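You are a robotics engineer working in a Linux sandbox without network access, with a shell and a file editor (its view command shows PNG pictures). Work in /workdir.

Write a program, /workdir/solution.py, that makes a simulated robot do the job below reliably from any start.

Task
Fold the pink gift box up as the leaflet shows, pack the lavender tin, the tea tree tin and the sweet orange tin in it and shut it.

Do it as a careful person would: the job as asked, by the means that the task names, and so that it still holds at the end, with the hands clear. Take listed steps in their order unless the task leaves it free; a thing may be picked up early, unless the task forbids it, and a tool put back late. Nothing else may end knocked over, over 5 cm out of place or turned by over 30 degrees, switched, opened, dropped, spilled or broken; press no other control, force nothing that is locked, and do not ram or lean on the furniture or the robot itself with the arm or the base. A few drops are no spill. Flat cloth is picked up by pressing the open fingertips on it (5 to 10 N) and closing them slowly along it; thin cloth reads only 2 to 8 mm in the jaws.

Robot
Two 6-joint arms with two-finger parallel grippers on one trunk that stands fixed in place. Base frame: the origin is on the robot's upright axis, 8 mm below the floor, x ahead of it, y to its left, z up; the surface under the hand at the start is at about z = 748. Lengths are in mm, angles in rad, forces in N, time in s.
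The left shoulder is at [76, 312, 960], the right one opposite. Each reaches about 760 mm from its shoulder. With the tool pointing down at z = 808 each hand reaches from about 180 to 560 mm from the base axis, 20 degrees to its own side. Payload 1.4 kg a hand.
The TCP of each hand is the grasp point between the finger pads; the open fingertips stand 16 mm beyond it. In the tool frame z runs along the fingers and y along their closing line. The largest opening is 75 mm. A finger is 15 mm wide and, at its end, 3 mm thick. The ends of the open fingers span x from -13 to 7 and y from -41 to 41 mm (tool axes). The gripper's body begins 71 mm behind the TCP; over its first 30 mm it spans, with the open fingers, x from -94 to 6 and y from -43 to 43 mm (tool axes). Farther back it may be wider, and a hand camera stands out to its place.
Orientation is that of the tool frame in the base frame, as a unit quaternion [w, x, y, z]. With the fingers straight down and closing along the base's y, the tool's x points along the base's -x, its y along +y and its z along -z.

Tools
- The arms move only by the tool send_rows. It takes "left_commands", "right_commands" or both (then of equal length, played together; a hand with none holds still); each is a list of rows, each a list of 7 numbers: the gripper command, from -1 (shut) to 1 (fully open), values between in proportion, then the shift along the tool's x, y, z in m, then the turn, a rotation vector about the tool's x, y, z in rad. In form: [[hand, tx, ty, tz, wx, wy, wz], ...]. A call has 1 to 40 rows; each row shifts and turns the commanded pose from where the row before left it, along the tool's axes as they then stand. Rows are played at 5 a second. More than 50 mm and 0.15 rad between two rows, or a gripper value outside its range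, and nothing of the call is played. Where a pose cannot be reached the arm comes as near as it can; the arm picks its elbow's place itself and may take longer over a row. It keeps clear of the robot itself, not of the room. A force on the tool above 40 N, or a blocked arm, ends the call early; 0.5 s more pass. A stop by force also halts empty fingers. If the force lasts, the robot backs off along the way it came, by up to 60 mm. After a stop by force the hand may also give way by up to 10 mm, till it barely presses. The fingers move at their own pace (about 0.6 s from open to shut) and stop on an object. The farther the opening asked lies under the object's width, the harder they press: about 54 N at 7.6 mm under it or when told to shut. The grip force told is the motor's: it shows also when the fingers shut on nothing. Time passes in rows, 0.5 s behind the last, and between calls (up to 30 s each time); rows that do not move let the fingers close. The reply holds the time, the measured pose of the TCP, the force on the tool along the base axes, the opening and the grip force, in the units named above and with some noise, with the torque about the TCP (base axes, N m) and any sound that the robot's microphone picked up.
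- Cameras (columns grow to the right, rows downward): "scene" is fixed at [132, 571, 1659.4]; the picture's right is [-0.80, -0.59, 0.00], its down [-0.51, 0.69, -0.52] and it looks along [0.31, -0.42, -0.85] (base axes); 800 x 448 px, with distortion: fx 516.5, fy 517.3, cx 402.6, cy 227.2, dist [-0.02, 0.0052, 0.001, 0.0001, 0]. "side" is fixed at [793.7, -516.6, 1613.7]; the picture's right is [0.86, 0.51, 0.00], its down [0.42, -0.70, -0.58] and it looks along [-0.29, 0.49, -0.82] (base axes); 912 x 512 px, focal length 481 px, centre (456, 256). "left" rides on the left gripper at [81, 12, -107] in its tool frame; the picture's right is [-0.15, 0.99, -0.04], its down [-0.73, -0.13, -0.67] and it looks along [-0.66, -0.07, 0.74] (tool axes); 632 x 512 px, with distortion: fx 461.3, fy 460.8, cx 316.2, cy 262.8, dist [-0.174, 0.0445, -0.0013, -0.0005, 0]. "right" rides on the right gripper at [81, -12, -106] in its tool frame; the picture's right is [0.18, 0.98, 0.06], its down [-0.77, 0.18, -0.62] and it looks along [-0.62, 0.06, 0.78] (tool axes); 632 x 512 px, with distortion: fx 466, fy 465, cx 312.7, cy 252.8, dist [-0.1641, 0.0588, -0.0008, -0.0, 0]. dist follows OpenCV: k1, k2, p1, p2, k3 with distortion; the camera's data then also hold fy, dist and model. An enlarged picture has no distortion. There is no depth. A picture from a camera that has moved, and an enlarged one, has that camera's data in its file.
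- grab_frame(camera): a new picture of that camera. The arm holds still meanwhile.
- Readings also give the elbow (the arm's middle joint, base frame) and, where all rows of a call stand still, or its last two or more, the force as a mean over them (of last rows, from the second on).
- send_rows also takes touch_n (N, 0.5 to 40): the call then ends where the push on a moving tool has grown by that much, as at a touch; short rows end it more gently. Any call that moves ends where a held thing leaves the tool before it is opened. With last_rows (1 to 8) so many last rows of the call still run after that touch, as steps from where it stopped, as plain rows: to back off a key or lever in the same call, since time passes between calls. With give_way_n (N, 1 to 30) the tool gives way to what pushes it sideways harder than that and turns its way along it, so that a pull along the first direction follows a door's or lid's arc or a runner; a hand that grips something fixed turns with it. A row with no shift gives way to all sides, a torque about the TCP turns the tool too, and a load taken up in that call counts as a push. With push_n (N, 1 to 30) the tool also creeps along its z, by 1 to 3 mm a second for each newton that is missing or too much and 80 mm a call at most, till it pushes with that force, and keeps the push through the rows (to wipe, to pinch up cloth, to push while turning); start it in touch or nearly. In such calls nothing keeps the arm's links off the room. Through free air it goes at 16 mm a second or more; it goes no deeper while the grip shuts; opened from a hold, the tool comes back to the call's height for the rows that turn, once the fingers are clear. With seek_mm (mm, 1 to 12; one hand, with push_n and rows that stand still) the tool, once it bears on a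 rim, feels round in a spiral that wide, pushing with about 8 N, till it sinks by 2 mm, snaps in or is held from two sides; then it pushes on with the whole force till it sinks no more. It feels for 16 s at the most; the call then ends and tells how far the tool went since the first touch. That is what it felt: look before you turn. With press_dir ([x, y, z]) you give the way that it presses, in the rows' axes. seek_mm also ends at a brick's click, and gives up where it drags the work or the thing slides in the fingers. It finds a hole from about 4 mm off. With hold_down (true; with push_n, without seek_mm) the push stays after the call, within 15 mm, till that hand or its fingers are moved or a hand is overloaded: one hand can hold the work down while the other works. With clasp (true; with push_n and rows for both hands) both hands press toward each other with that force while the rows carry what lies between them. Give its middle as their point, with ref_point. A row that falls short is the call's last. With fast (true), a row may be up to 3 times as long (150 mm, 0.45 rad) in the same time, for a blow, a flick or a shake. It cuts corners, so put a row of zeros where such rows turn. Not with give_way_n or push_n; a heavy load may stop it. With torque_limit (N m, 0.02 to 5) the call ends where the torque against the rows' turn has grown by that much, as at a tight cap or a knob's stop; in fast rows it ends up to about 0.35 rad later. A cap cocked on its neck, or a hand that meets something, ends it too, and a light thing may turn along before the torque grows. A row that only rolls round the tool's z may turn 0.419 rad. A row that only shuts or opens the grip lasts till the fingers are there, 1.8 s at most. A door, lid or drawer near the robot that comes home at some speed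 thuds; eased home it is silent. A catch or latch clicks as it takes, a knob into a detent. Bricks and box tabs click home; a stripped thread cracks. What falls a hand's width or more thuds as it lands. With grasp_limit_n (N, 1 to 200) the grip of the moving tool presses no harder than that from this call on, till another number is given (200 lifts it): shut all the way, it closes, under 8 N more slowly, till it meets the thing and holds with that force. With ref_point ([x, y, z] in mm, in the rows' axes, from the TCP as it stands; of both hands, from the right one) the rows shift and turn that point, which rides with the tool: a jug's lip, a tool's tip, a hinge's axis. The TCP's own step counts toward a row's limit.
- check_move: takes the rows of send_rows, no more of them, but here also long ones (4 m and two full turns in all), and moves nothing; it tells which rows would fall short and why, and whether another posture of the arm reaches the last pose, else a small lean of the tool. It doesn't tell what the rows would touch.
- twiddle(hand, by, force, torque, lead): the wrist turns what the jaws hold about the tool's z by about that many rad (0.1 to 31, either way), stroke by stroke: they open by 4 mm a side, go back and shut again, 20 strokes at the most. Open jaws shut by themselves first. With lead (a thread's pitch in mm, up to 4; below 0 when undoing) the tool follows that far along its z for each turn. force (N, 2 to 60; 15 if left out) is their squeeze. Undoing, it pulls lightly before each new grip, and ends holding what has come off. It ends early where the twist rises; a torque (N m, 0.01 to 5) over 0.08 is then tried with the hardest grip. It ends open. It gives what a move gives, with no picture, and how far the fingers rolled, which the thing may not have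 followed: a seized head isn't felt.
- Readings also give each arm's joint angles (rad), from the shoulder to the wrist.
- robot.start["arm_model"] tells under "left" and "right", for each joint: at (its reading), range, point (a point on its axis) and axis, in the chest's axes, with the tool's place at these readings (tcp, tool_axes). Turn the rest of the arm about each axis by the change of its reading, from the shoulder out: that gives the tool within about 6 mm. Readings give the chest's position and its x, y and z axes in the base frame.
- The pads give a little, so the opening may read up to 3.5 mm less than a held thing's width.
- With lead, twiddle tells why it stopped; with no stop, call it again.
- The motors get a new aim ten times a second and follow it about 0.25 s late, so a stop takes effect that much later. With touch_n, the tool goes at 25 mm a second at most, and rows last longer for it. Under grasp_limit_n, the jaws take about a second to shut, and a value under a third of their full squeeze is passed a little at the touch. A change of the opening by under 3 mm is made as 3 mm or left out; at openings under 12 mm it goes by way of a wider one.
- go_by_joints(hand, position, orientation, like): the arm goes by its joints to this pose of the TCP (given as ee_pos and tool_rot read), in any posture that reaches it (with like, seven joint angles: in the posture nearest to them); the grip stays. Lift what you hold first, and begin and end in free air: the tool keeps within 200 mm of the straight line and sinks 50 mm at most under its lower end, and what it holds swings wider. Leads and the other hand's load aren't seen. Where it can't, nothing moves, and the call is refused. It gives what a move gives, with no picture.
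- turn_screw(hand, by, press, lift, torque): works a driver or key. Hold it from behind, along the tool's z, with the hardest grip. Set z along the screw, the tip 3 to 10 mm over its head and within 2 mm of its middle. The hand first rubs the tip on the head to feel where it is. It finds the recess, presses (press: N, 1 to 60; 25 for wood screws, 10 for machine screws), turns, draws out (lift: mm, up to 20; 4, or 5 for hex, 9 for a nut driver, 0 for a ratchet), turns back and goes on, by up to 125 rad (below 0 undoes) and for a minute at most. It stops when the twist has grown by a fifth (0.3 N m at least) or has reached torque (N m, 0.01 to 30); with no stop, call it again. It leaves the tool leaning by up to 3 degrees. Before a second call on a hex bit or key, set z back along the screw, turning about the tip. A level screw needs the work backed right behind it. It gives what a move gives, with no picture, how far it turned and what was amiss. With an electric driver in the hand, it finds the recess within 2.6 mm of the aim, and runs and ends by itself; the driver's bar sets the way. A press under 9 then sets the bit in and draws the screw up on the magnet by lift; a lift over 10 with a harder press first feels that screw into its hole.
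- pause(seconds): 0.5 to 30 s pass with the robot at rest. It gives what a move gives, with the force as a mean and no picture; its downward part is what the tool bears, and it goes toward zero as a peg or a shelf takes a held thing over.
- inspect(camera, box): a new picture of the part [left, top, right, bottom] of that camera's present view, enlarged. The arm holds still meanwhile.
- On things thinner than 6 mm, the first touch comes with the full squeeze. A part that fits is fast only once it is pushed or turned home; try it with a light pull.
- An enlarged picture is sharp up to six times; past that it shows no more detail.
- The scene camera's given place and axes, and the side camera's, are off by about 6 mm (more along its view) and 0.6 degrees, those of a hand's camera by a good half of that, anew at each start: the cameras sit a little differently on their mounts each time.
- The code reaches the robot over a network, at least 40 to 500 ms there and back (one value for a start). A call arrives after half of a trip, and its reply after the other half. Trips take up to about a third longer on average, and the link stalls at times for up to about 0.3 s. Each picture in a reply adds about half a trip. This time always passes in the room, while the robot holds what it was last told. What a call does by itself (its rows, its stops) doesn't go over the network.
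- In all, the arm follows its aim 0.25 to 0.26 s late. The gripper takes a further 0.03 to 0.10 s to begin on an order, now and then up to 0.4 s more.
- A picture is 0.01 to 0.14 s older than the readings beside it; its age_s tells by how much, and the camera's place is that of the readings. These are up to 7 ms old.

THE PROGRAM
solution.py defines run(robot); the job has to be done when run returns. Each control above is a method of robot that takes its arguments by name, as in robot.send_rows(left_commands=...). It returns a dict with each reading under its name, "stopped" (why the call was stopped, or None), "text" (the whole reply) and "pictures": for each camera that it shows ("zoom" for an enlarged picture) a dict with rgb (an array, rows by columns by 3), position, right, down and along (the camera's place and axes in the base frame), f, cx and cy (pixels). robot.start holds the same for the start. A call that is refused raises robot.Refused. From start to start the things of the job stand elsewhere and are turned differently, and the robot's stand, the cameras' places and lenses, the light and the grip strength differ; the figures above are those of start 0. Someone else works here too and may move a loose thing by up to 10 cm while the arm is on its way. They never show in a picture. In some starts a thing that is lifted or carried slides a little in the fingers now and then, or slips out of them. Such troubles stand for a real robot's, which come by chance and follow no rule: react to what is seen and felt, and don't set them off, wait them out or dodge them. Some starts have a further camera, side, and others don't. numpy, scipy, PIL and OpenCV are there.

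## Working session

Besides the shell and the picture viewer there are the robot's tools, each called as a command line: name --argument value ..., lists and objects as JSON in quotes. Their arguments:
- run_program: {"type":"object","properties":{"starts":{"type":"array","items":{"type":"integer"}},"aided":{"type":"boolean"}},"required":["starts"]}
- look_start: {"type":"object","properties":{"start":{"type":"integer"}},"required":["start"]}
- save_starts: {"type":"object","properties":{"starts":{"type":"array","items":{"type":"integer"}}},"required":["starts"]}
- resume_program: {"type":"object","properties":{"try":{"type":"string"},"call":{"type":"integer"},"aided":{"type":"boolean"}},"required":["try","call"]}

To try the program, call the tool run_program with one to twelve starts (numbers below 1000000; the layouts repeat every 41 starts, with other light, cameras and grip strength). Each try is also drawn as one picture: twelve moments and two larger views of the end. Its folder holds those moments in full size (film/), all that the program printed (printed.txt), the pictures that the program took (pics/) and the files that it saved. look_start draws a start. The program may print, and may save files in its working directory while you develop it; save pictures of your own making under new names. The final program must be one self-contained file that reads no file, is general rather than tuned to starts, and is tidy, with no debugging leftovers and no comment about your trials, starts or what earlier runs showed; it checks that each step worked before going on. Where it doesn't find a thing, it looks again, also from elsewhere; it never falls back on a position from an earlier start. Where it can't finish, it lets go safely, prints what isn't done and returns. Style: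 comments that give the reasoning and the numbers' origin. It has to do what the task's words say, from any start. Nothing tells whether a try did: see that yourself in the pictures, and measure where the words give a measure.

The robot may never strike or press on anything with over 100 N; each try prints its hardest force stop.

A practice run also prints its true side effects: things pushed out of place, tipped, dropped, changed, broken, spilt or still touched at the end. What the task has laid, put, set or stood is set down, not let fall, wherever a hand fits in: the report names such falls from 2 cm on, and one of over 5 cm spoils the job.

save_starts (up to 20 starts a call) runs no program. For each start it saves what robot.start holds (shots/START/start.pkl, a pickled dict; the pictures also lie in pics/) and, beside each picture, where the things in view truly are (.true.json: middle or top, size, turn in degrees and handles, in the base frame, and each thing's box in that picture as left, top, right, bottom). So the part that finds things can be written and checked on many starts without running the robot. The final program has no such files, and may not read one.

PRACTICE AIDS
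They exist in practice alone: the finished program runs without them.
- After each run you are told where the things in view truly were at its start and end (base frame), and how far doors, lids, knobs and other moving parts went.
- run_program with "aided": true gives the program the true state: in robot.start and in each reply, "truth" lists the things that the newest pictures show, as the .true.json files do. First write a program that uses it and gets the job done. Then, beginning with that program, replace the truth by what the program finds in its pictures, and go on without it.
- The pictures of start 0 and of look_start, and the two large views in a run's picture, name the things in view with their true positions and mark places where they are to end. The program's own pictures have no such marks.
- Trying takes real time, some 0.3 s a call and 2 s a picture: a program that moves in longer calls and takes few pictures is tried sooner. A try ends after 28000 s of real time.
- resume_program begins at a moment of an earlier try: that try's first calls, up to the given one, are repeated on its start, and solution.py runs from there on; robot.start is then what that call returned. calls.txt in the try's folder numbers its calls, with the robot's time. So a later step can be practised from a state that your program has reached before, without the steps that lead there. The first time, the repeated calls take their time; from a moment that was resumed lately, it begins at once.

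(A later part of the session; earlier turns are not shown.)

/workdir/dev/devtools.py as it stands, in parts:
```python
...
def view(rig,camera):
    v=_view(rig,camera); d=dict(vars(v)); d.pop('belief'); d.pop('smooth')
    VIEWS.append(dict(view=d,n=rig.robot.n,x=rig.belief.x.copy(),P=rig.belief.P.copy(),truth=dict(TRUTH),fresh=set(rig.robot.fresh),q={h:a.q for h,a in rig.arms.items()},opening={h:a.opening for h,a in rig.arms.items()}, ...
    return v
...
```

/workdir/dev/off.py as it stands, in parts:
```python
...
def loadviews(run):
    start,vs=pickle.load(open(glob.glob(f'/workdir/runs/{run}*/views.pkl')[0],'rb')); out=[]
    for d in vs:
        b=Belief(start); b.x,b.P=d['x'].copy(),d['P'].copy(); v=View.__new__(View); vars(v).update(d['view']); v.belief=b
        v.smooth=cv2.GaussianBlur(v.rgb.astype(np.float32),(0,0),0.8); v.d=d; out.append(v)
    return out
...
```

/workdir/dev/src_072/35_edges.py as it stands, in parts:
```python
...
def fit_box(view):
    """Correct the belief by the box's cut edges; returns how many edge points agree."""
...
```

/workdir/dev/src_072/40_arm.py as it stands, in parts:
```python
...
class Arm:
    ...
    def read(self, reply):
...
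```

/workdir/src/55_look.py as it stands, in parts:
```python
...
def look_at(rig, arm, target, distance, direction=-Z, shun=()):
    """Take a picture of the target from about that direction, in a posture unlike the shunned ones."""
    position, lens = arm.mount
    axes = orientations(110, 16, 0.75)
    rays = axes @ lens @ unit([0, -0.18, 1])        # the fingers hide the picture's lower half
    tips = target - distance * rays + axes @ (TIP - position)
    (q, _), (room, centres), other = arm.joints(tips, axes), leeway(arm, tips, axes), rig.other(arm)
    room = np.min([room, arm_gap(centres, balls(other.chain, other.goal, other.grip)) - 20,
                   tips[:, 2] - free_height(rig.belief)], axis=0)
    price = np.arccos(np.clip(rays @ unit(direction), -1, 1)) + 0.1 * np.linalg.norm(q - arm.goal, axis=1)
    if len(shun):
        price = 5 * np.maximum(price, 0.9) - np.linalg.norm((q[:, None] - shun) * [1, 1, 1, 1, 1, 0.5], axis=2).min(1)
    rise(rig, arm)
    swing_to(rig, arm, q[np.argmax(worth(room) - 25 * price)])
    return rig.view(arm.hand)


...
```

```bash
cd /workdir && cat src/80_lid.py dev/devtools.py dev/mk.sh dev/log.sh dev/off.py; for e in e21 e23 e24 e26 e27; do echo "## $e"; cat dev/$e.py; done
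```

```text
LID_MOMENT = 210.0      # N mm


def lift_way(arm, along, roll, pitch, backs):
    """The way of a hand that pinches the flap and so raises the lid and the back wall."""
    panel = PANELS["flap"]
    spot = panel.pivot + 24 * panel.outward + along * X
    axes = about(2, pitch) @ frame(-panel.outward, roll * X)
    poses = [arm.belief.panel_pose("flap", dict(back=back, lid=min(0.6 * back, rad(10)))) for back in backs]
    return Way(arm, [(R @ spot + t, R @ axes) for R, t in poses], np.outer(np.minimum(6 * backs, 1.5), Z),
               10 * abs(pitch), 30.0)


def lift_back(rig):
    belief = rig.belief
    backs = np.linspace(belief.angles()["back"], rad(40), 16)
    choices = list(itertools.product(rig.arms.values(), (-30, 0, 30), (1, -1), rad([-30, -15, 0, 15, 30])))
    ways = [lift_way(*choice, backs[::3]) for choice in choices]
    spots = grid((-55, -28, 0, 28, 55), (-15, 0, 15))
    score, number, spot, axes = plan_pair(rig, ways, spots, 0.02 * np.abs(spots[:, 0]) - 0.1 * spots[:, 1],
                                          belief.card())
    arm = ways[number].arm
    park(rig, arm)
    hold(rig, rig.other(arm), spot, axes, 16)
    come_over(rig, arm, ways[number].tips[0], ways[number].axes[0], 30.0)
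    glance(rig, arm)
    way = lift_way(*choices[number], np.r_[backs, [backs[-1]] * 12, np.linspace(backs[-1], sprung(backs[-1]), 8)])
    sink(rig, arm, way.tips[0], way.axes[0])
    shut(rig, arm, 20)
    follow(rig, way)
    rig.move(arm, [arm.goal], np.zeros(3), 30.0)
    belief.reset(belief.crease("back"), sprung(backs[-1]), rad(5))
    park(rig, arm)
    let_go(rig, rig.other(arm))


def lid_way(arm, along, roll, pitch, lean, stages, opening=0.0):
    """The way of a hand that pushes the back wall upright and the lid over and down.

    Each stage gives the back wall's angle, the lid's, and the share of the push that is due.
    """
    hand, wall, lid, steps = Straddle(arm, "back", along, roll, pitch), LID_Y - WALL_Y, FLAP_Y - LID_Y, []
    for back, bend, share in stages:
        # The lid's front edge lies on the finger's back at first, later its face on the fingertip.
        out, lever = np.exp(1j * (back + bend)), np.interp(back + bend, [1.3, 1.9], [lid - 18, 58])
        edge = wall * np.exp(1j * back) + (lid - 1j * SKIN) * out
        slope = max(back + bend, np.pi / 2 + lean + 0.17)
        corner = 3.1 * np.clip(5 * np.sin(slope - lean), -1, 1)
        tip = edge - (lid - lever) * np.exp(1j * slope) + corner * np.exp(1j * lean) - 12 * min(share, 0)
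        push = (max(share, 0) * np.interp(bend, [0.2, 0.4], [PANELS["back"].moment / (lever + wall), LID_MOMENT / lever])
                * (1j - np.interp(back + bend, [0.3, 1.2], [1.0, 0.35])) * out)
        steps.append((hand.pose(tip, lean, opening / 2), hand.force(-push.real, -push.imag)))
    return Way(arm, *zip(*steps), 15 * abs(pitch) + 0.03 * abs(along), opening)


def tuck_way(arm, along, axes, stages):
    """The way of a fingertip that pushes the flap in; stages give the lid's angle, the flap's and the push."""
    belief, steps = arm.belief, []
    for lid, flap, force in stages:
        R, t = belief.panel_pose("flap", dict(back=rad(89), lid=lid, flap=flap))
        corner = axes @ (np.clip(3 * R[:, 2] @ axes, -1, 1) * [7, 3.1, 0])
        tip = R @ [along, FLAP_Y + 29, -SKIN] + t - corner
        tip[2] = max(tip[2], belief.table() + TOP_Y - WALL_Y + 6 + standing(axes)[2])
        # Square to the flap, the push would drive the lid down; friction lets it point higher.
        steps.append(((tip, axes), force * (R[:, 2] - np.interp(flap, rad([85, 106]), [0.45, 0.15]) * R[:, 1])))
    return Way(arm, *zip(*steps))


class LidHand:
    """An open hand with its inner finger on the half shut lid and its outer one behind the back wall."""

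    def __init__(self, arm):
        self.arm, self.turn = arm, arm.belief.box_pose()[1]
        self.hinge = arm.belief.on_panel("back", PANELS["lid"].pivot, dict(back=np.pi / 2))
        self.outer = np.sign(arm.pose()[1][:, 1] @ self.turn[:, 1])

    def lever(self):
        """From the lid's crease to the inner fingertip, in the box's axes."""
        tip, axes = self.arm.pose()
        tip = tip - axes @ [7 * np.clip(5 * axes[2, 0], -1, 1), self.outer * self.arm.opening / 2, 0]
        return (tip - self.hinge) @ self.turn

    def angle(self):
        _, back, up = self.lever()
        return np.arctan2(-back, up) + SKIN / np.hypot(back, up)

    def span(self):
        """The opening at which the outer finger touches the wall."""
        return (SKIN - self.lever()[1]) / abs(self.arm.pose()[1][:, 1] @ self.turn[:, 1])

    def way(self, angles, moments, backing=0.0):
        """The hand turns with the lid."""
        (tip, _), (goal, axes), lever = self.arm.pose(), self.arm.pose(self.arm.goal), self.lever()
        turns = [rot(self.turn[:, 0] * turn) for turn in np.asarray(angles) - self.angle()]
        down = [Z / ((turn @ self.turn @ lever) @ self.turn[:, 1]) for turn in turns]
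        return Way(self.arm, [(goal + (turn - np.eye(3)) @ (tip - self.hinge), turn @ axes) for turn in turns],
                   np.reshape(moments, (-1, 1)) * down - np.reshape(backing, (-1, 1)) * self.turn[:, 1])


def follow_both(rig, *ways):
    rig.play({way.arm: way.arm.steps(way.arm.joints(way.tips, way.axes)[0], way.forces) for way in ways})


def up_and_over(belief, last):
    """Stages that take the lid from where it rests to this angle on the upright back wall."""
    back, lid = belief.angles()["back"], belief.angles()["lid"]
    bent = max(lid, rad(10))
    return ([(back, lid, share) for share in (-1, -0.3, 0)]
            + [(angle, bent, min(0.5 + angle - back, 1)) for angle in np.arange(back, np.pi / 2, 0.07)]
            + [(np.pi / 2, angle, 1) for angle in np.r_[bent:last:0.07, max(bent, last)]])


def raise_back(rig):
    belief = rig.belief
    stages = up_and_over(belief, 0)
    stages += stages[-1:] * 12 + [(rad(a), rad(6), (a - 46) / 80) for a in range(88, 30, -4)]
    choices = list(itertools.product(rig.arms.values(), (-30, 0, 30), (1, -1), rad([-30, -15, 0, 15, 30]),
                                     rad([-35, -20])))
    ways = [lid_way(*choice, stages[::4]) for choice in choices]
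    card = np.r_[belief.card(), belief.card(carried("lid"), dict(back=np.pi / 2, lid=rad(15)))]
    spots = grid((-55, -28, 0, 28, 55), (-20, -5))
    score, number, spot, axes = plan_pair(rig, ways, spots, 0.05 * np.abs(spots[:, 0]), card)
    arm = ways[number].arm
    park(rig, arm)
    hold(rig, rig.other(arm), spot, axes, 16)
    come_over(rig, arm, ways[number].tips[0], ways[number].axes[0])
    glance(rig, arm)
    way = lid_way(*choices[number], stages)
    sink(rig, arm, way.tips[0], way.axes[0])
    follow(rig, way)
    belief.reset([belief.crease("back"), belief.crease("lid")], rad([50, 0]), rad(5))
    park(rig, arm)
    let_go(rig, rig.other(arm))


def close_lid(rig):
    belief = rig.belief
    flap, over = belief.angles()["flap"], up_and_over(belief, rad(50))
    choices = list(itertools.product(rig.arms.values(), (-30, 0, 30), (1, -1), rad([-30, -15, 0, 15, 30]),
                                     [rad(-40)]))
    ways = [lid_way(*choice, over[::3], FULL_OPENING) for choice in choices]
    card = np.concatenate([belief.card(carried("lid"), dict(back=np.pi / 2, lid=rad(a))) for a in (0, 20, 35, 50)])
    spots = grid((-50, -25, 0, 25, 50), [3.6 - WALL_Y]) + (TOP_Y - WALL_Y + 1) * Z
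    score, number, spot, axes = plan_pair(rig, ways, spots, 0.1 * np.abs(spots[:, 0]), card)
    arm, choice = ways[number].arm, choices[number]
    holder = rig.other(arm)
    park(rig, arm)
    hold(rig, holder, spot, axes, 11)
    come_over(rig, arm, ways[number].tips[0], ways[number].axes[0], FULL_OPENING)
    glance(rig, arm)
    way = lid_way(*choice, over, FULL_OPENING)
    sink(rig, arm, way.tips[0], way.axes[0])
    follow(rig, way, counter=1.0)
    rig.move(holder, [holder.goal] * 3, np.outer([0.6, 0.25, 0], holder.force))
    tip, outward = holder.pose(holder.goal)[0], -belief.box_pose()[1] @ Y
    rig.travel(holder, holder.line([(tip + 6 * Z + 5 * outward, axes), (tip + 12 * Z + 35 * outward, axes)]))
    hand = LidHand(arm)
    for share in (0.6, 0.9):
        follow_both(rig, hand.way(hand.angle() + np.linspace(0, share * (rad(59) - hand.angle()), 3), 0.7 * LID_MOMENT))
        P(np.degrees(hand.angle()), hand.lever(), hand.span())  # DEV
    rig.move(arm, [arm.goal], None, hand.span())
    snap(rig, 'half', at=(0, 0, 60)); checkpoint(rig, 'half')  # DEV
    lid = hand.angle()
    rig.travel(holder, holder.line([(tuck_way(holder, spot[0], axes, [(lid, flap - 0.25, 0)]).tips[0], axes)]))
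    stages = ([(lid, angle, np.interp(angle, [flap - 0.05, flap + 0.05, rad(104)], [0, 3, 6.5]))
               for angle in np.linspace(flap - 0.1, rad(108), 10)]
              + [(angle, rad(108), 6.5) for angle in np.linspace(lid, rad(73), 7)]
              + [(rad(74), rad(100), 3), (rad(75), rad(92), 0), (rad(76), rad(60), 0)])
    lids, _, pushes = np.transpose(stages)
    ways = tuck_way(holder, spot[0], axes, stages), hand.way(lids, np.interp(lids, rad([68, 73]), [0.8, 2]) * LID_MOMENT, pushes)
    for i in range(0, len(stages), 2):
        follow_both(rig, *[way[i:i + 2] for way in ways])
    snap(rig, 'tucked', at=(0, 0, 60))  # DEV
    park(rig, holder)
    follow(rig, hand.way(np.linspace(hand.angle(), rad(93), 12), 2.5 * LID_MOMENT), counter=0)
    return arm


# ---- dev only ----
import pickle, time, traceback, sys
from PIL import Image
np.set_printoptions(precision=1,suppress=True,linewidth=220)
_out=open('log.txt','w')
def P(*a): print(*a,file=_out,flush=True)
TRUTH={}; VIEWS=[]; MOVES=[]; USE_TRUTH=True; QUIET={'swing_to','rise','sink','park','land','hold','let_go','shut'}
SHORT={'right side':'side+','left side':'side-','right front ear':'front ear+','left front ear':'front ear-','right back ear':'back ear+','left back ear':'back ear-','front wall':'front','wall top':'top','inner wall':'inner','back wall':'back','lid':'lid','lid flap':'flap','right lid wing':'wing+','left lid wing':'wing-'}
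class Spy:
    def __init__(s,robot):
        s._r=robot; s.start=robot.start; s.Refused=robot.Refused; s.n=0; s.t=0; s.fresh=set(); s.note(robot.start)
    def note(s,r):
        if 'truth' in r: s.fresh=set()
        for t in r.get('truth',[]):
            k=SHORT.get(t['name'][14:],t['name']); TRUTH[k]=t; s.fresh.add(k)
        s.t=r.get('time_s',s.t); s.last=r
    def __getattr__(s,k):
        def f(**kw):
            s.n+=1; r=getattr(s._r,k)(**kw); s.note(r)
            if k in('send_rows','go_by_joints','pause'):
                ex=[l for l in r['text'].split('\n') if not l.startswith(('left_','right_','chest','time','right joints','left joints','stops so far'))]
                if ex: P('   !!',s.n,ex)
            return r
        return f
def true_box(fresh=None):
    b=TRUTH['pink gift box']; c=np.array(b['centre'],float); yaw=rad(b['yaw'])
    ks=[k for k in CREASES if k in TRUTH and (fresh is None or k in fresh) and k in('side+','side-','front','back','lid','flap','inner','top')]
    if len(ks)>2 and not b.get('tilt'):
        ps=panel_poses(tangles()); A=np.array([np.zeros(3)]+[ps[k][0]@PANELS[k].pivot+ps[k][1] for k in ks])@[1,1j,0]; B=np.array([c]+[TRUTH[k]['pivot'] for k in ks])@[1,1j,0]
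        y=np.angle(np.sum((B-B.mean())*np.conj(A-A.mean()))); yaw+=np.clip(wrap(y-yaw),-.009,.009); m=B.mean()-A.mean()*np.exp(1j*yaw); c[:2]+=np.clip([m.real-c[0],m.imag-c[1]],-.5,.5)
    return np.r_[c,yaw]
def tangles(): return {k:rad(TRUTH[k]['now']) for k in CREASES if k in TRUTH}
def short(k): return k.replace('front ear','fe').replace('back ear','be').replace('side','s').replace('wing','w')
_last={}
def tstate(rig,full=False):
    if 'pink gift box' not in TRUTH: return ''
    b=TRUTH['pink gift box']; fr=rig.robot.fresh
    now={'box':f"{[int(v) for v in b['centre']]},{b['yaw']%360:.0f},t{b.get('tilt')}",**{short(k):f"{TRUTH[k]['now']+0:.0f}".replace('-0','0') for k in CREASES if k in TRUTH}}
    out=' '.join(f'{k}={v}' for k,v in now.items() if (v!='0' if full else _last.get(k,'0')!=v)); _last.update(now); return out
def inbox(rig,p):
    o,R=rig.belief.box_pose(); return (p-o)@R
def S(rig,name): P(f'{rig.robot.n} {rig.robot.t:.0f}s ==',name,tstate(rig,True))
def fmt(v): return ','.join(f'{a:.0f}' if abs(a)>9.9 else f'{a:.1f}' for a in v)
_play=Rig.play
def play(rig,moves,**kw):
    f=sys._getframe(1)
    while f.f_code.co_name in('move','shove','travel'): f=f.f_back
    try: _play(rig,moves,**kw)
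    finally:
        MOVES.extend((f.f_code.co_name,a.hand,a.goal,a.q,a.heading,a.force,a.command) for a in moves)
        a=list(moves)[0]; ts=tstate(rig); B=rig.belief.box_pose()[1]
        if ts or f.f_code.co_name not in QUIET: P(rig.robot.n,f.f_code.co_name.replace('experiment',''),a.hand[0],fmt(inbox(rig,a.pose()[0])),'err',fmt((a.pose()[0]-a.pose(a.goal)[0])@B),'F',fmt(a.force@B),*(['open',a.opening,rig.robot.last.get(a.hand+'_grasp_force')] if 1<a.opening<74 else []),ts)
Rig.play=play
_view=Rig.view
def view(rig,camera):
    v=_view(rig,camera); d=dict(vars(v)); d.pop('belief'); d.pop('smooth')
    VIEWS.append(dict(view=d,n=rig.robot.n,x=rig.belief.x.copy(),P=rig.belief.P.copy(),truth=dict(TRUTH),fresh=set(rig.robot.fresh),q={h:a.q for h,a in rig.arms.items()},opening={h:a.opening for h,a in rig.arms.items()},tbox=true_box(rig.robot.fresh) if 'pink gift box' in TRUTH else None))
    return v
Rig.view=view
def sync(rig):
    b=rig.belief; tb=true_box(rig.robot.fresh); i=b.at['box'][[0,1,3]]; b.reset(i,tb[[0,1,3]],[.4,.4,.003])
    for k,a in tangles().items(): b.reset(b.crease(k),a,0)
def snap(rig,name,cam='side',at=(0,0,20),w=170):
    v=View(rig.belief,cam,PICS[cam]); o,R=rig.belief.box_pose(); c=o+R@np.array(at,float); u=v.pixels(c); w=w*v.focal[0]/np.linalg.norm(c-v.position)
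    r=rig.robot.inspect(camera=cam,box=[int(u[0]-w),int(u[1]-w*.56),int(u[0]+w),int(u[1]+w*.56)])
    Image.fromarray(r['pictures']['zoom']['rgb']).save(f's{rig.robot.n:04d}_{name}.png')
def handsnap(rig,arm,name,at,w=60):
    v=rig.view(arm.hand); u=v.pixels(rig.belief.on_panel('floor',at)); Image.fromarray(v.rgb).save(f'h{rig.robot.n:04d}_{name}.png')
    if not v.inside(u): return
    r=rig.robot.inspect(camera=arm.hand,box=[int(u[0]-w),int(u[1]-w*.8),int(u[0]+w),int(u[1]+w*.8)])
    Image.fromarray(r['pictures']['zoom']['rgb']).save(f'h{rig.robot.n:04d}_{name}.png')
def draw(view,name):
    I=view.rgb.copy()
    for u,w in zip(*getattr(view,'matched',([],[]))): cv2.circle(I,(int(u[0]),int(u[1])),1,(0,255,0) if w>.4 else (0,0,255),-1)
    Image.fromarray(I).save(name+'.png')
def tipsnap(rig,arm,name,w=60):
    pos,ax=arm.mount; pic=PICS[arm.hand]; c=(TIP-pos)@ax; u=c[:2]/c[2]*pic['f']+[pic['cx'],pic['cy']]
    r=rig.robot.inspect(camera=arm.hand,box=[int(u[0]-w),int(u[1]-w*.8),int(u[0]+w),int(u[1]+w*.8)])
    Image.fromarray(r['pictures']['zoom']['rgb']).save(f't{rig.robot.n:04d}_{name}.png')
def checkpoint(rig,name):
    r=rig.robot; rig.take(r.pause(seconds=.5)); rig.robot=None
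    state=dict(belief={k:v for k,v in vars(rig.belief).items() if k!='chains'},arms={h:{k:v for k,v in vars(a).items() if k not in('belief','chain')} for h,a in rig.arms.items()},start=START,truth=TRUTH,n=r.n,rig={k:v for k,v in vars(rig).items() if k not in('robot','belief','arms','left','right')})
    rig.robot=r; pickle.dump(state,open(f'cp_{name}.pkl','wb')); P('CHECKPOINT',name,r.n)
RESUME=None
def run(robot):
    global PICS,START
    spy=Spy(robot)
    if RESUME:
        st=pickle.load(open(RESUME,'rb')); spy.start=st['start']; TRUTH.update({**st['truth'],**TRUTH}); spy.n=st['n']
    START=spy.start; PICS=START['pictures']; rig=Rig(spy)
    if RESUME:
        vars(rig.belief).update(st['belief']); vars(rig).update(st['rig'])
        for h,a in rig.arms.items(): vars(a).update(st['arms'][h])
    try: experiment(rig)
    except Exception: P(traceback.format_exc()[-900:])
    S(rig,'end'); pickle.dump((START,VIEWS),open('views.pkl','wb')); pickle.dump(MOVES,open('moves.pkl','wb'))
_glance=glance
def glance(rig,arm):
    if not USE_TRUTH: return _glance(rig,arm)
    v=rig.view(arm.hand); sync(rig); p=arm.pose()[0]; n=fit_box(v); P('  glance',arm.hand,int(n),fmt(arm.pose()[0]-p)); return n
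_plan_pair=plan_pair
def plan_pair(rig,ways,*a):
    t=time.time(); sc,*r=_plan_pair(rig,ways,*a); w=ways[r[0]]; B=rig.belief.box_pose()[1]
    P(f'PLAN {sc:.0f} {w.arm.hand} #{r[0]} room {w.room()[0].min():.0f} price {w.price:.0f} z',fmt(w.axes[-1][:,2]@B),'x',fmt(w.axes[-1][:,0]@B),'hold',fmt(r[1]),'z',fmt(r[2][:,2]@B),f'{time.time()-t:.1f}s'); return sc,*r
SPLIT=0
_follow=follow
def follow(rig,way,**kw):
    if not SPLIT: return _follow(rig,way,**kw)
    for i in range(0,len(way.tips),SPLIT): _follow(rig,way[i:i+SPLIT],**kw)
def rebase(rig):
    rig.take(rig.robot.pause(seconds=.5))
    for a in rig.arms.values(): rig.anchor(a); a.grip=min(a.opening,75)
#!/bin/bash
# dev/mk.sh EXPERIMENT : builds solution.py = src + devtools + experiment
cd /workdir; cat src/*.py dev/devtools.py dev/$1.py > solution.py; python3 -m py_compile solution.py
#!/bin/bash
cut -c1-${1:-230} $(ls -d /workdir/runs/* | tail -1)/log.txt
import sys,glob; sys.path.insert(0,'/workdir/dev')
import util,pickle,time
from PIL import Image
exec(''.join(open(f).read() for f in sorted(glob.glob('/workdir/src/*.py'))))
np.set_printoptions(precision=2,suppress=True,linewidth=200)
class Fake:
    Refused=Exception
    def __init__(s,n): s.start=util.start(n)
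def offrig(n,box=True):
    rig=Rig(Fake(n))
    if box:
        t=util.truth(n)['pink gift box']; rig.belief.reset(rig.belief.at['box'],np.r_[t['centre'],rad(t['yaw'])],[.4,.4,.4,.006])
    return rig
def cprig(path):
    st=pickle.load(open(path,'rb')); f=Fake(0); f.start=st['start']; rig=Rig(f)
    vars(rig.belief).update(st['belief']); vars(rig).update(st['rig'])
    for h,a in rig.arms.items(): vars(a).update(st['arms'][h])
    return rig
def loadviews(run):
    start,vs=pickle.load(open(glob.glob(f'/workdir/runs/{run}*/views.pkl')[0],'rb')); out=[]
    for d in vs:
        b=Belief(start); b.x,b.P=d['x'].copy(),d['P'].copy(); v=View.__new__(View); vars(v).update(d['view']); v.belief=b
        v.smooth=cv2.GaussianBlur(v.rgb.astype(np.float32),(0,0),0.8); v.d=d; out.append(v)
    return out
def truesync(v):
    b=v.belief; b.reset(b.at['box'][[0,1,3]],v.d['tbox'][[0,1,3]],[.4,.4,.003])
    for k in CREASES:
        if k in v.d['truth']: b.reset(b.crease(k),rad(v.d['truth'][k]['now']),0)
## e21
RESUME='/workdir/runs/058_start3/cp_sides.pkl'
def experiment(rig):
    global SPLIT
    b=rig.belief; QUIET.add('land'); SPLIT=31
    for name in('front ear+','front ear-','back ear+','back ear-'):
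        for k in range(2):
            if b.angles()[name]<rad(78): fold_ear(rig,name); S(rig,name); sync(rig)
    checkpoint(rig,'ears'); SPLIT=4
    hs=[Straddle(a,'inner',x,r) for a in rig.arms.values() for x in(-20,-10,0,10,20) for r in(1,-1)]
    card=b.card(carried('side+')+carried('side-'))
    def room(h):
        ps=h.stroke([0,.35,.7]); t,a=map(np.array,zip(*ps))
        return leeway(h.arm,t,a,-PRESS*Z,75)[0].min(), min(hand_gap(card,*h.heeled(.7,o),o) for o in (20,75))
    sc=np.array([room(h) for h in hs]); h=hs[np.argmax(sc.min(1))]; arm=h.arm; park(rig,rig.other(arm))
    for k in range(4):
        come_over(rig,arm,*h.stroke([])[0],75); glance(rig,arm); S(rig,'inner')
        if h.edge().imag>10 or k==3: break
        pry(rig,h,rad(40))
    checkpoint(rig,'inner')
    roll_front(rig); S(rig,'front'); sync(rig)
    park(rig,rig.left); park(rig,rig.right); snap(rig,'end'); checkpoint(rig,'front')
## e23
RESUME='/workdir/runs/060_start3/cp_squeezed.pkl'
def A(): P('     ',[TRUTH[k]['now'] for k in('front','top','inner')])
def experiment(rig):
    b=rig.belief; arm=rig.left; R=rig.right
    tip,axes=arm.pose()
    for f,dz in ((12,0),(18,1),(22,3),(25,6),(27,9),(27,12),(10,12)):
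        rig.move(arm,arm.line([(tip-dz*Z,axes)]*2),-f*Z); A()
    tip=b.on_panel('floor',[55,-57.5,53])
    rig.move(arm,[arm.goal],np.zeros(3),20.0,grasp_limit_n=200); A()
    rig.move(arm,arm.line([(tip+10*Z,axes)])); A()
    rig.move(arm,[arm.goal],None,0.0); A()
    for f in (3,8,14,20,26):
        rig.move(arm,arm.line([(tip-2*Z,axes)],6),-f*Z); A()
    let_go(rig,arm); let_go(rig,rig.right); rig.take(rig.robot.pause(seconds=20)); glance(rig,rig.right)
    checkpoint(rig,'front')
## e24
RESUME='/workdir/runs/064_start3/cp_front.pkl'
def experiment(rig):
    b=rig.belief; QUIET.add('land'); QUIET.add('pry')
    carry(rig,['front'],np.array([385,-150,rad(184)])); glance(rig,rig.left); S(rig,'carried')
    for name,alongs,target,grip in(('wing+',(172,180,190),80,20),('wing-',(172,180,190),80,16),('flap',(-30,0,30),95,10)):
        if name=='wing-': carry(rig,['front'],np.array([370,-130,rad(176)])); glance(rig,rig.right)
        for k in range(4):
            ch=list(itertools.product(rig.arms.values(),[name],alongs,(1,-1),rad([-10,0,10])))
            sc=[worth(Straddle(*c).room())-40*abs(c[-1]) for c in ch]; c=ch[np.argmax(sc)]; h=Straddle(*c); arm=h.arm
            P(name,arm.hand,c[2:],h.room())
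            park(rig,rig.other(arm)); come_over(rig,arm,*h.stroke([])[0],75); glance(rig,arm); S(rig,name)
            if b.angles()[name]>rad(target) or k==3: break
            pry(rig,h,grip,4 if k else 0)
            rise(rig,arm); glance(rig,arm)
    park(rig,arm); snap(rig,'wings',at=(0,80,20),w=230)
    checkpoint(rig,'wings')
## e26
RESUME='/workdir/runs/070_start3/cp_raised.pkl'
def experiment(rig):
    global SPLIT
    b=rig.belief; arm=rig.right
    SPLIT=6
    arm=close_lid(rig)
    for f in (14,20): rig.move(arm,[arm.goal]*2,-f*Z)
    snap(rig,'pressed'); checkpoint(rig,'pressed'); rig.take(rig.robot.pause(seconds=5)); park(rig,rig.left)
    let_go(rig,arm); park(rig,arm); snap(rig,'end'); S(rig,'');rig.take(rig.robot.pause(seconds=30)); snap(rig,'end')
## e27
def experiment(rig):
    b=rig.belief
    for arm in(rig.left,rig.right):
        rig.anchor(arm); P('fingers',fit_fingers(View(b,arm.hand,PICS[arm.hand],arm),arm.opening)); arm.grip=0
    search_box(rig); P(b.x[b.at['box']]-true_box())
    calibrate(rig); P(b.x[b.at['box']]-true_box())
```

```bash
cd /workdir && cat dev/ed.py dev/util.py dev/show.py && sed -i 's/arm_gap(centres, balls(other.chain, other.goal, other.grip)) - 20,/arm_gap(centres[:, 0], balls(other.chain, other.goal, other.grip)) - 20,/' src/55_look.py && dev/mk.sh e27
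```

```text
def sub(f,a,b):
    f='/workdir/'+f; s=open(f).read(); assert s.count(a)==1,(s.count(a),a); open(f,'w').write(s.replace(a,b,1))
def between(f,a,b,new):
    f='/workdir/'+f; s=open(f).read(); i=s.index(a); j=s.index(b,i+1) if b else len(s); open(f,'w').write(s[:i]+new+s[j:])
import json,glob,pickle,numpy as np,cv2
from PIL import Image
def load_pic(path):
    d=json.load(open(path.replace('.png','.json')))
    d['rgb']=np.array(Image.open(path).convert('RGB'))
    return d
def project(p,X):
    X=np.asarray(X,float)
    R=np.array([p['right'],p['down'],p['along']],float)
    c=(X-np.array(p['position']))@R.T
    x=c[...,0]/c[...,2]; y=c[...,1]/c[...,2]
    if 'dist' in p:
        k1,k2,p1,p2,k3=p['dist']; r2=x*x+y*y; g=1+k1*r2+k2*r2*r2+k3*r2**3
        x,y=x*g+2*p1*x*y+p2*(r2+2*x*x), y*g+p1*(r2+2*y*y)+2*p2*x*y
    return np.stack([p['f']*x+p['cx'],p.get('fy',p['f'])*y+p['cy']],-1)
def truth(s):
    T={}
    for f in sorted(glob.glob(f'/workdir/shots/{s}/pics/*.true.json')):
        for t in json.load(open(f))['things']: T[t['name']]=t
    return T
def start(s): return pickle.load(open(f'/workdir/shots/{s}/start.pkl','rb'))
def Rz(a): return np.array([[np.cos(a),-np.sin(a),0],[np.sin(a),np.cos(a),0],[0,0,1]])
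def rectify(p,c,yaw,xr,yr,sc):
    xs=np.arange(xr[0],xr[1],1/sc); ys=np.arange(yr[1],yr[0],-1/sc)
    G=np.stack(list(np.meshgrid(xs,ys))+[np.zeros((len(ys),len(xs)))],-1)
    uv=project(p,G@Rz(yaw).T+c).astype(np.float32)-0.5
    return cv2.remap(p['rgb'],uv[...,0],uv[...,1],cv2.INTER_CUBIC)
import sys,glob
from PIL import Image,ImageDraw
# show.py PATTERN [cols] [width] [rundir] : contact sheet -> pics/w.png
d=sys.argv[4] if len(sys.argv)>4 else sorted(glob.glob('/workdir/runs/*'))[-1]
fs=[f for p in sys.argv[1].split(',') for f in sorted(glob.glob(d+'/'+p))];c=int(sys.argv[2]) if len(sys.argv)>2 else 3;w=int(sys.argv[3]) if len(sys.argv)>3 else 500
ims=[Image.open(f).convert('RGB') for f in fs];ims=[i.resize((w,int(w*i.height/i.width)),Image.LANCZOS) for i in ims];h=max(i.height for i in ims)
W=Image.new('RGB',(c*w,h*((len(ims)+c-1)//c)))
for k,(f,i) in enumerate(zip(fs,ims)):
    ImageDraw.Draw(i).text((4,2),f.split('/')[-1],fill=(255,255,0));W.paste(i,(k%c*w,k//c*h))
W.save('/workdir/pics/w.png')
```

run_program --starts '[9]' --aided true

```text
start 9: the program ran to its end; ended at 121 s after 65 calls; force stops 0; side effects: none; picture: runs/074_start9/film.png
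truly, at the start (base frame, mm): pink gift box middle [321.0, -173.0, 736.0], turned 148.0 degrees; lavender tin middle [477.0, 78.0, 748.0], turned 115.0 degrees; pink gift box inside top [320.0, -175.0, 737.0], turned 148.0 degrees; tea tree tin middle [333.0, 97.0, 748.0], turned 82.0 degrees; sweet orange tin middle [414.0, 80.0, 748.0], turned 57.0 degrees; pink gift box front wall middle [366.0, -101.0, 736.0], turned to -0.0 degrees (shut 90.0, open 0.0); pink gift box left side middle [423.0, -237.0, 736.0], turned to 0.0 degrees (shut 90.0, open 0.0); pink gift box wall top middle [381.0, -77.0, 736.0], turned to -0.0 degrees (shut 90.0, open 0.0); pink gift box back wall middle [275.0, -246.0, 736.0], turned to -0.0 degrees (shut 90.0, open 0.0); pink gift box left front ear middle [469.0, -163.0, 736.0], turned to -0.0 degrees (shut 90.0, open 0.0); pink gift box inner wall middle [395.0, -55.0, 736.0], turned to -0.0 degrees (shut 90.0, open 0.0); pink gift box left back ear middle [378.0, -309.0, 736.0], turned to 0.0 degrees (shut 90.0, open 0.0); tin tray middle [401.0, 87.0, 740.0], turned -102.0 degrees; pink gift box right side middle [218.0, -110.0, 736.0], turned to 0.0 degrees (shut 90.0, open 0.0); pink gift box right front ear middle [265.0, -36.0, 736.0], turned to -0.0 degrees (shut 90.0, open 0.0); pink gift box right back ear middle [173.0, -182.0, 736.0], turned to 0.0 degrees (shut 90.0, open 0.0)
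truly, at the end (base frame, mm): pink gift box middle [321.0, -173.0, 736.0], turned 148.0 degrees; lavender tin middle [477.0, 78.0, 748.0], turned 115.0 degrees; pink gift box inside top [320.0, -175.0, 737.0], turned 148.0 degrees; tea tree tin middle [333.0, 97.0, 748.0], turned 82.0 degrees; sweet orange tin middle [414.0, 80.0, 748.0], turned 57.0 degrees; pink gift box left lid wing middle [325.0, -375.0, 736.0], turned to 0.0 degrees (shut 90.0, open 0.0); pink gift box lid middle [233.0, -315.0, 736.0], turned to -0.0 degrees (shut 90.0, open 0.0); pink gift box left back ear middle [378.0, -309.0, 736.0], turned to 0.0 degrees (shut 90.0, open 0.0); pink gift box lid flap middle [193.0, -379.0, 736.0], turned to 0.0 degrees (shut 90.0, open 0.0); pink gift box back wall middle [275.0, -246.0, 736.0], turned to -0.0 degrees (shut 90.0, open 0.0); pink gift box left side middle [423.0, -237.0, 736.0], turned to 0.0 degrees (shut 90.0, open 0.0); pink gift box right lid wing middle [138.0, -259.0, 736.0], turned to 0.0 degrees (shut 90.0, open 0.0); pink gift box right back ear middle [173.0, -182.0, 736.0], turned to 0.0 degrees (shut 90.0, open 0.0); pink gift box left front ear middle [469.0, -163.0, 736.0], turned to -0.0 degrees (shut 90.0, open 0.0); purple washcloth middle [612.0, -401.0, 762.0], its own corners [[624.0, -396.0, 745.0], [713.0, -390.0, 753.0], [723.0, -371.0, 761.0], [522.0, -315.0, 762.0]], 25% lying open; small wicker basket middle [609.0, -391.0, 769.0], turned -105.0 degrees
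truly, parts that move: pink gift box front wall turns from 90 (shut) to 0 (open) degrees: -0 at the start, -0 to -0 on the way, -0 at the end; pink gift box left side turns from 90 (shut) to 0 (open) degrees: 0 at the start, 0 to 0 on the way, 0 at the end; pink gift box wall top turns from 90 (shut) to 0 (open) degrees: -0 at the start, -0 to -0 on the way, -0 at the end; pink gift box back wall turns from 90 (shut) to 0 (open) degrees: -0 at the start, -0 to -0 on the way, -0 at the end; pink gift box left front ear turns from 90 (shut) to 0 (open) degrees: -0 at the start, -0 to -0 on the way, -0 at the end; pink gift box inner wall turns from 90 (shut) to 0 (open) degrees: -0 at the start, -0 to -0 on the way, -0 at the end; pink gift box left back ear turns from 90 (shut) to 0 (open) degrees: 0 at the start, 0 to 0 on the way, 0 at the end; pink gift box right side turns from 90 (shut) to 0 (open) degrees: 0 at the start, 0 to 0 on the way, 0 at the end
```

```bash
cd /workdir && dev/log.sh
```

```text
fingers True
fingers True
4 swing_to l -92,390,235 err 0.6,-0.1,1.0 F 0.0,0.0,0.0 box=[321, -173, 736],148,t0
find scene (np.float32(0.8965861), array([ 324. , -163. ,    2.6]))
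[-0.8  6.1 -3.6 -0. ]
right 169 353 [-13.4  -0.4 111.2  78.6 -28.2  74.4]
right 191 342 [  76.   -30.9  156.3   47.7   38.  -108.4]
right 102 278 [ 41.9  30.5  93.   78.   15.6 -69.7]
right 127 295 [ 21.9 -24.8 152.   34.9  -0.3 109.8]
right 136 278 [ 39.2  -2.8 133.2  45.8  13.1 -53.4]
left 199 351 [-47.4  26.7  83.3  51.5  31.8 -97.8]
left 198 340 [-73.3  50.6  50.4  67.1 -19.1 109.8]
left 191 331 [ -62.7   60.6   34.    77.5    5.6 -107. ]
left 167 317 [-76.4  38.4  90.   29.3 -24.8 109.9]
left 193 334 [-48.1  63.6  40.3  72.4  32.2 -93.5]
[ 2.4  0.9 -1.1 -0. ]
65 121s == end box=[321, -173, 736],148,t0
```

```bash
cd /workdir && cat >> dev/off.py <<'EOF'
def P(*a): pass
def drawm(view):
    I=view.rgb.copy()
    for u,w in zip(*getattr(view,'matched',([],[]))): cv2.circle(I,(int(round(u[0])),int(round(u[1]))),1,(0,255,0) if w>.4 else (0,0,255),-1)
    return I
def sheet(ims,c=3,w=520,out='/workdir/pics/w.png'):
    ims=[Image.fromarray(i) for i in ims]; ims=[i.resize((w,int(w*i.height/i.width)),Image.LANCZOS) for i in ims]; h=max(i.height for i in ims)
    W=Image.new('RGB',(c*w,h*((len(ims)+c-1)//c)))
    for k,i in enumerate(ims): W.paste(i,(k%c*w,k//c*h))
    W.save(out)
EOF
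cat > /tmp/a.py <<'EOF'
exec(open('/workdir/dev/off.py').read())
vs=loadviews('074'); ims=[]
for v in vs[1:]:
    n=fit_box(v); ims.append(drawm(v))
sheet(ims[:5]+ims[7:8],3,632)
EOF
python3 /tmp/a.py
```

```text
(no output)
```

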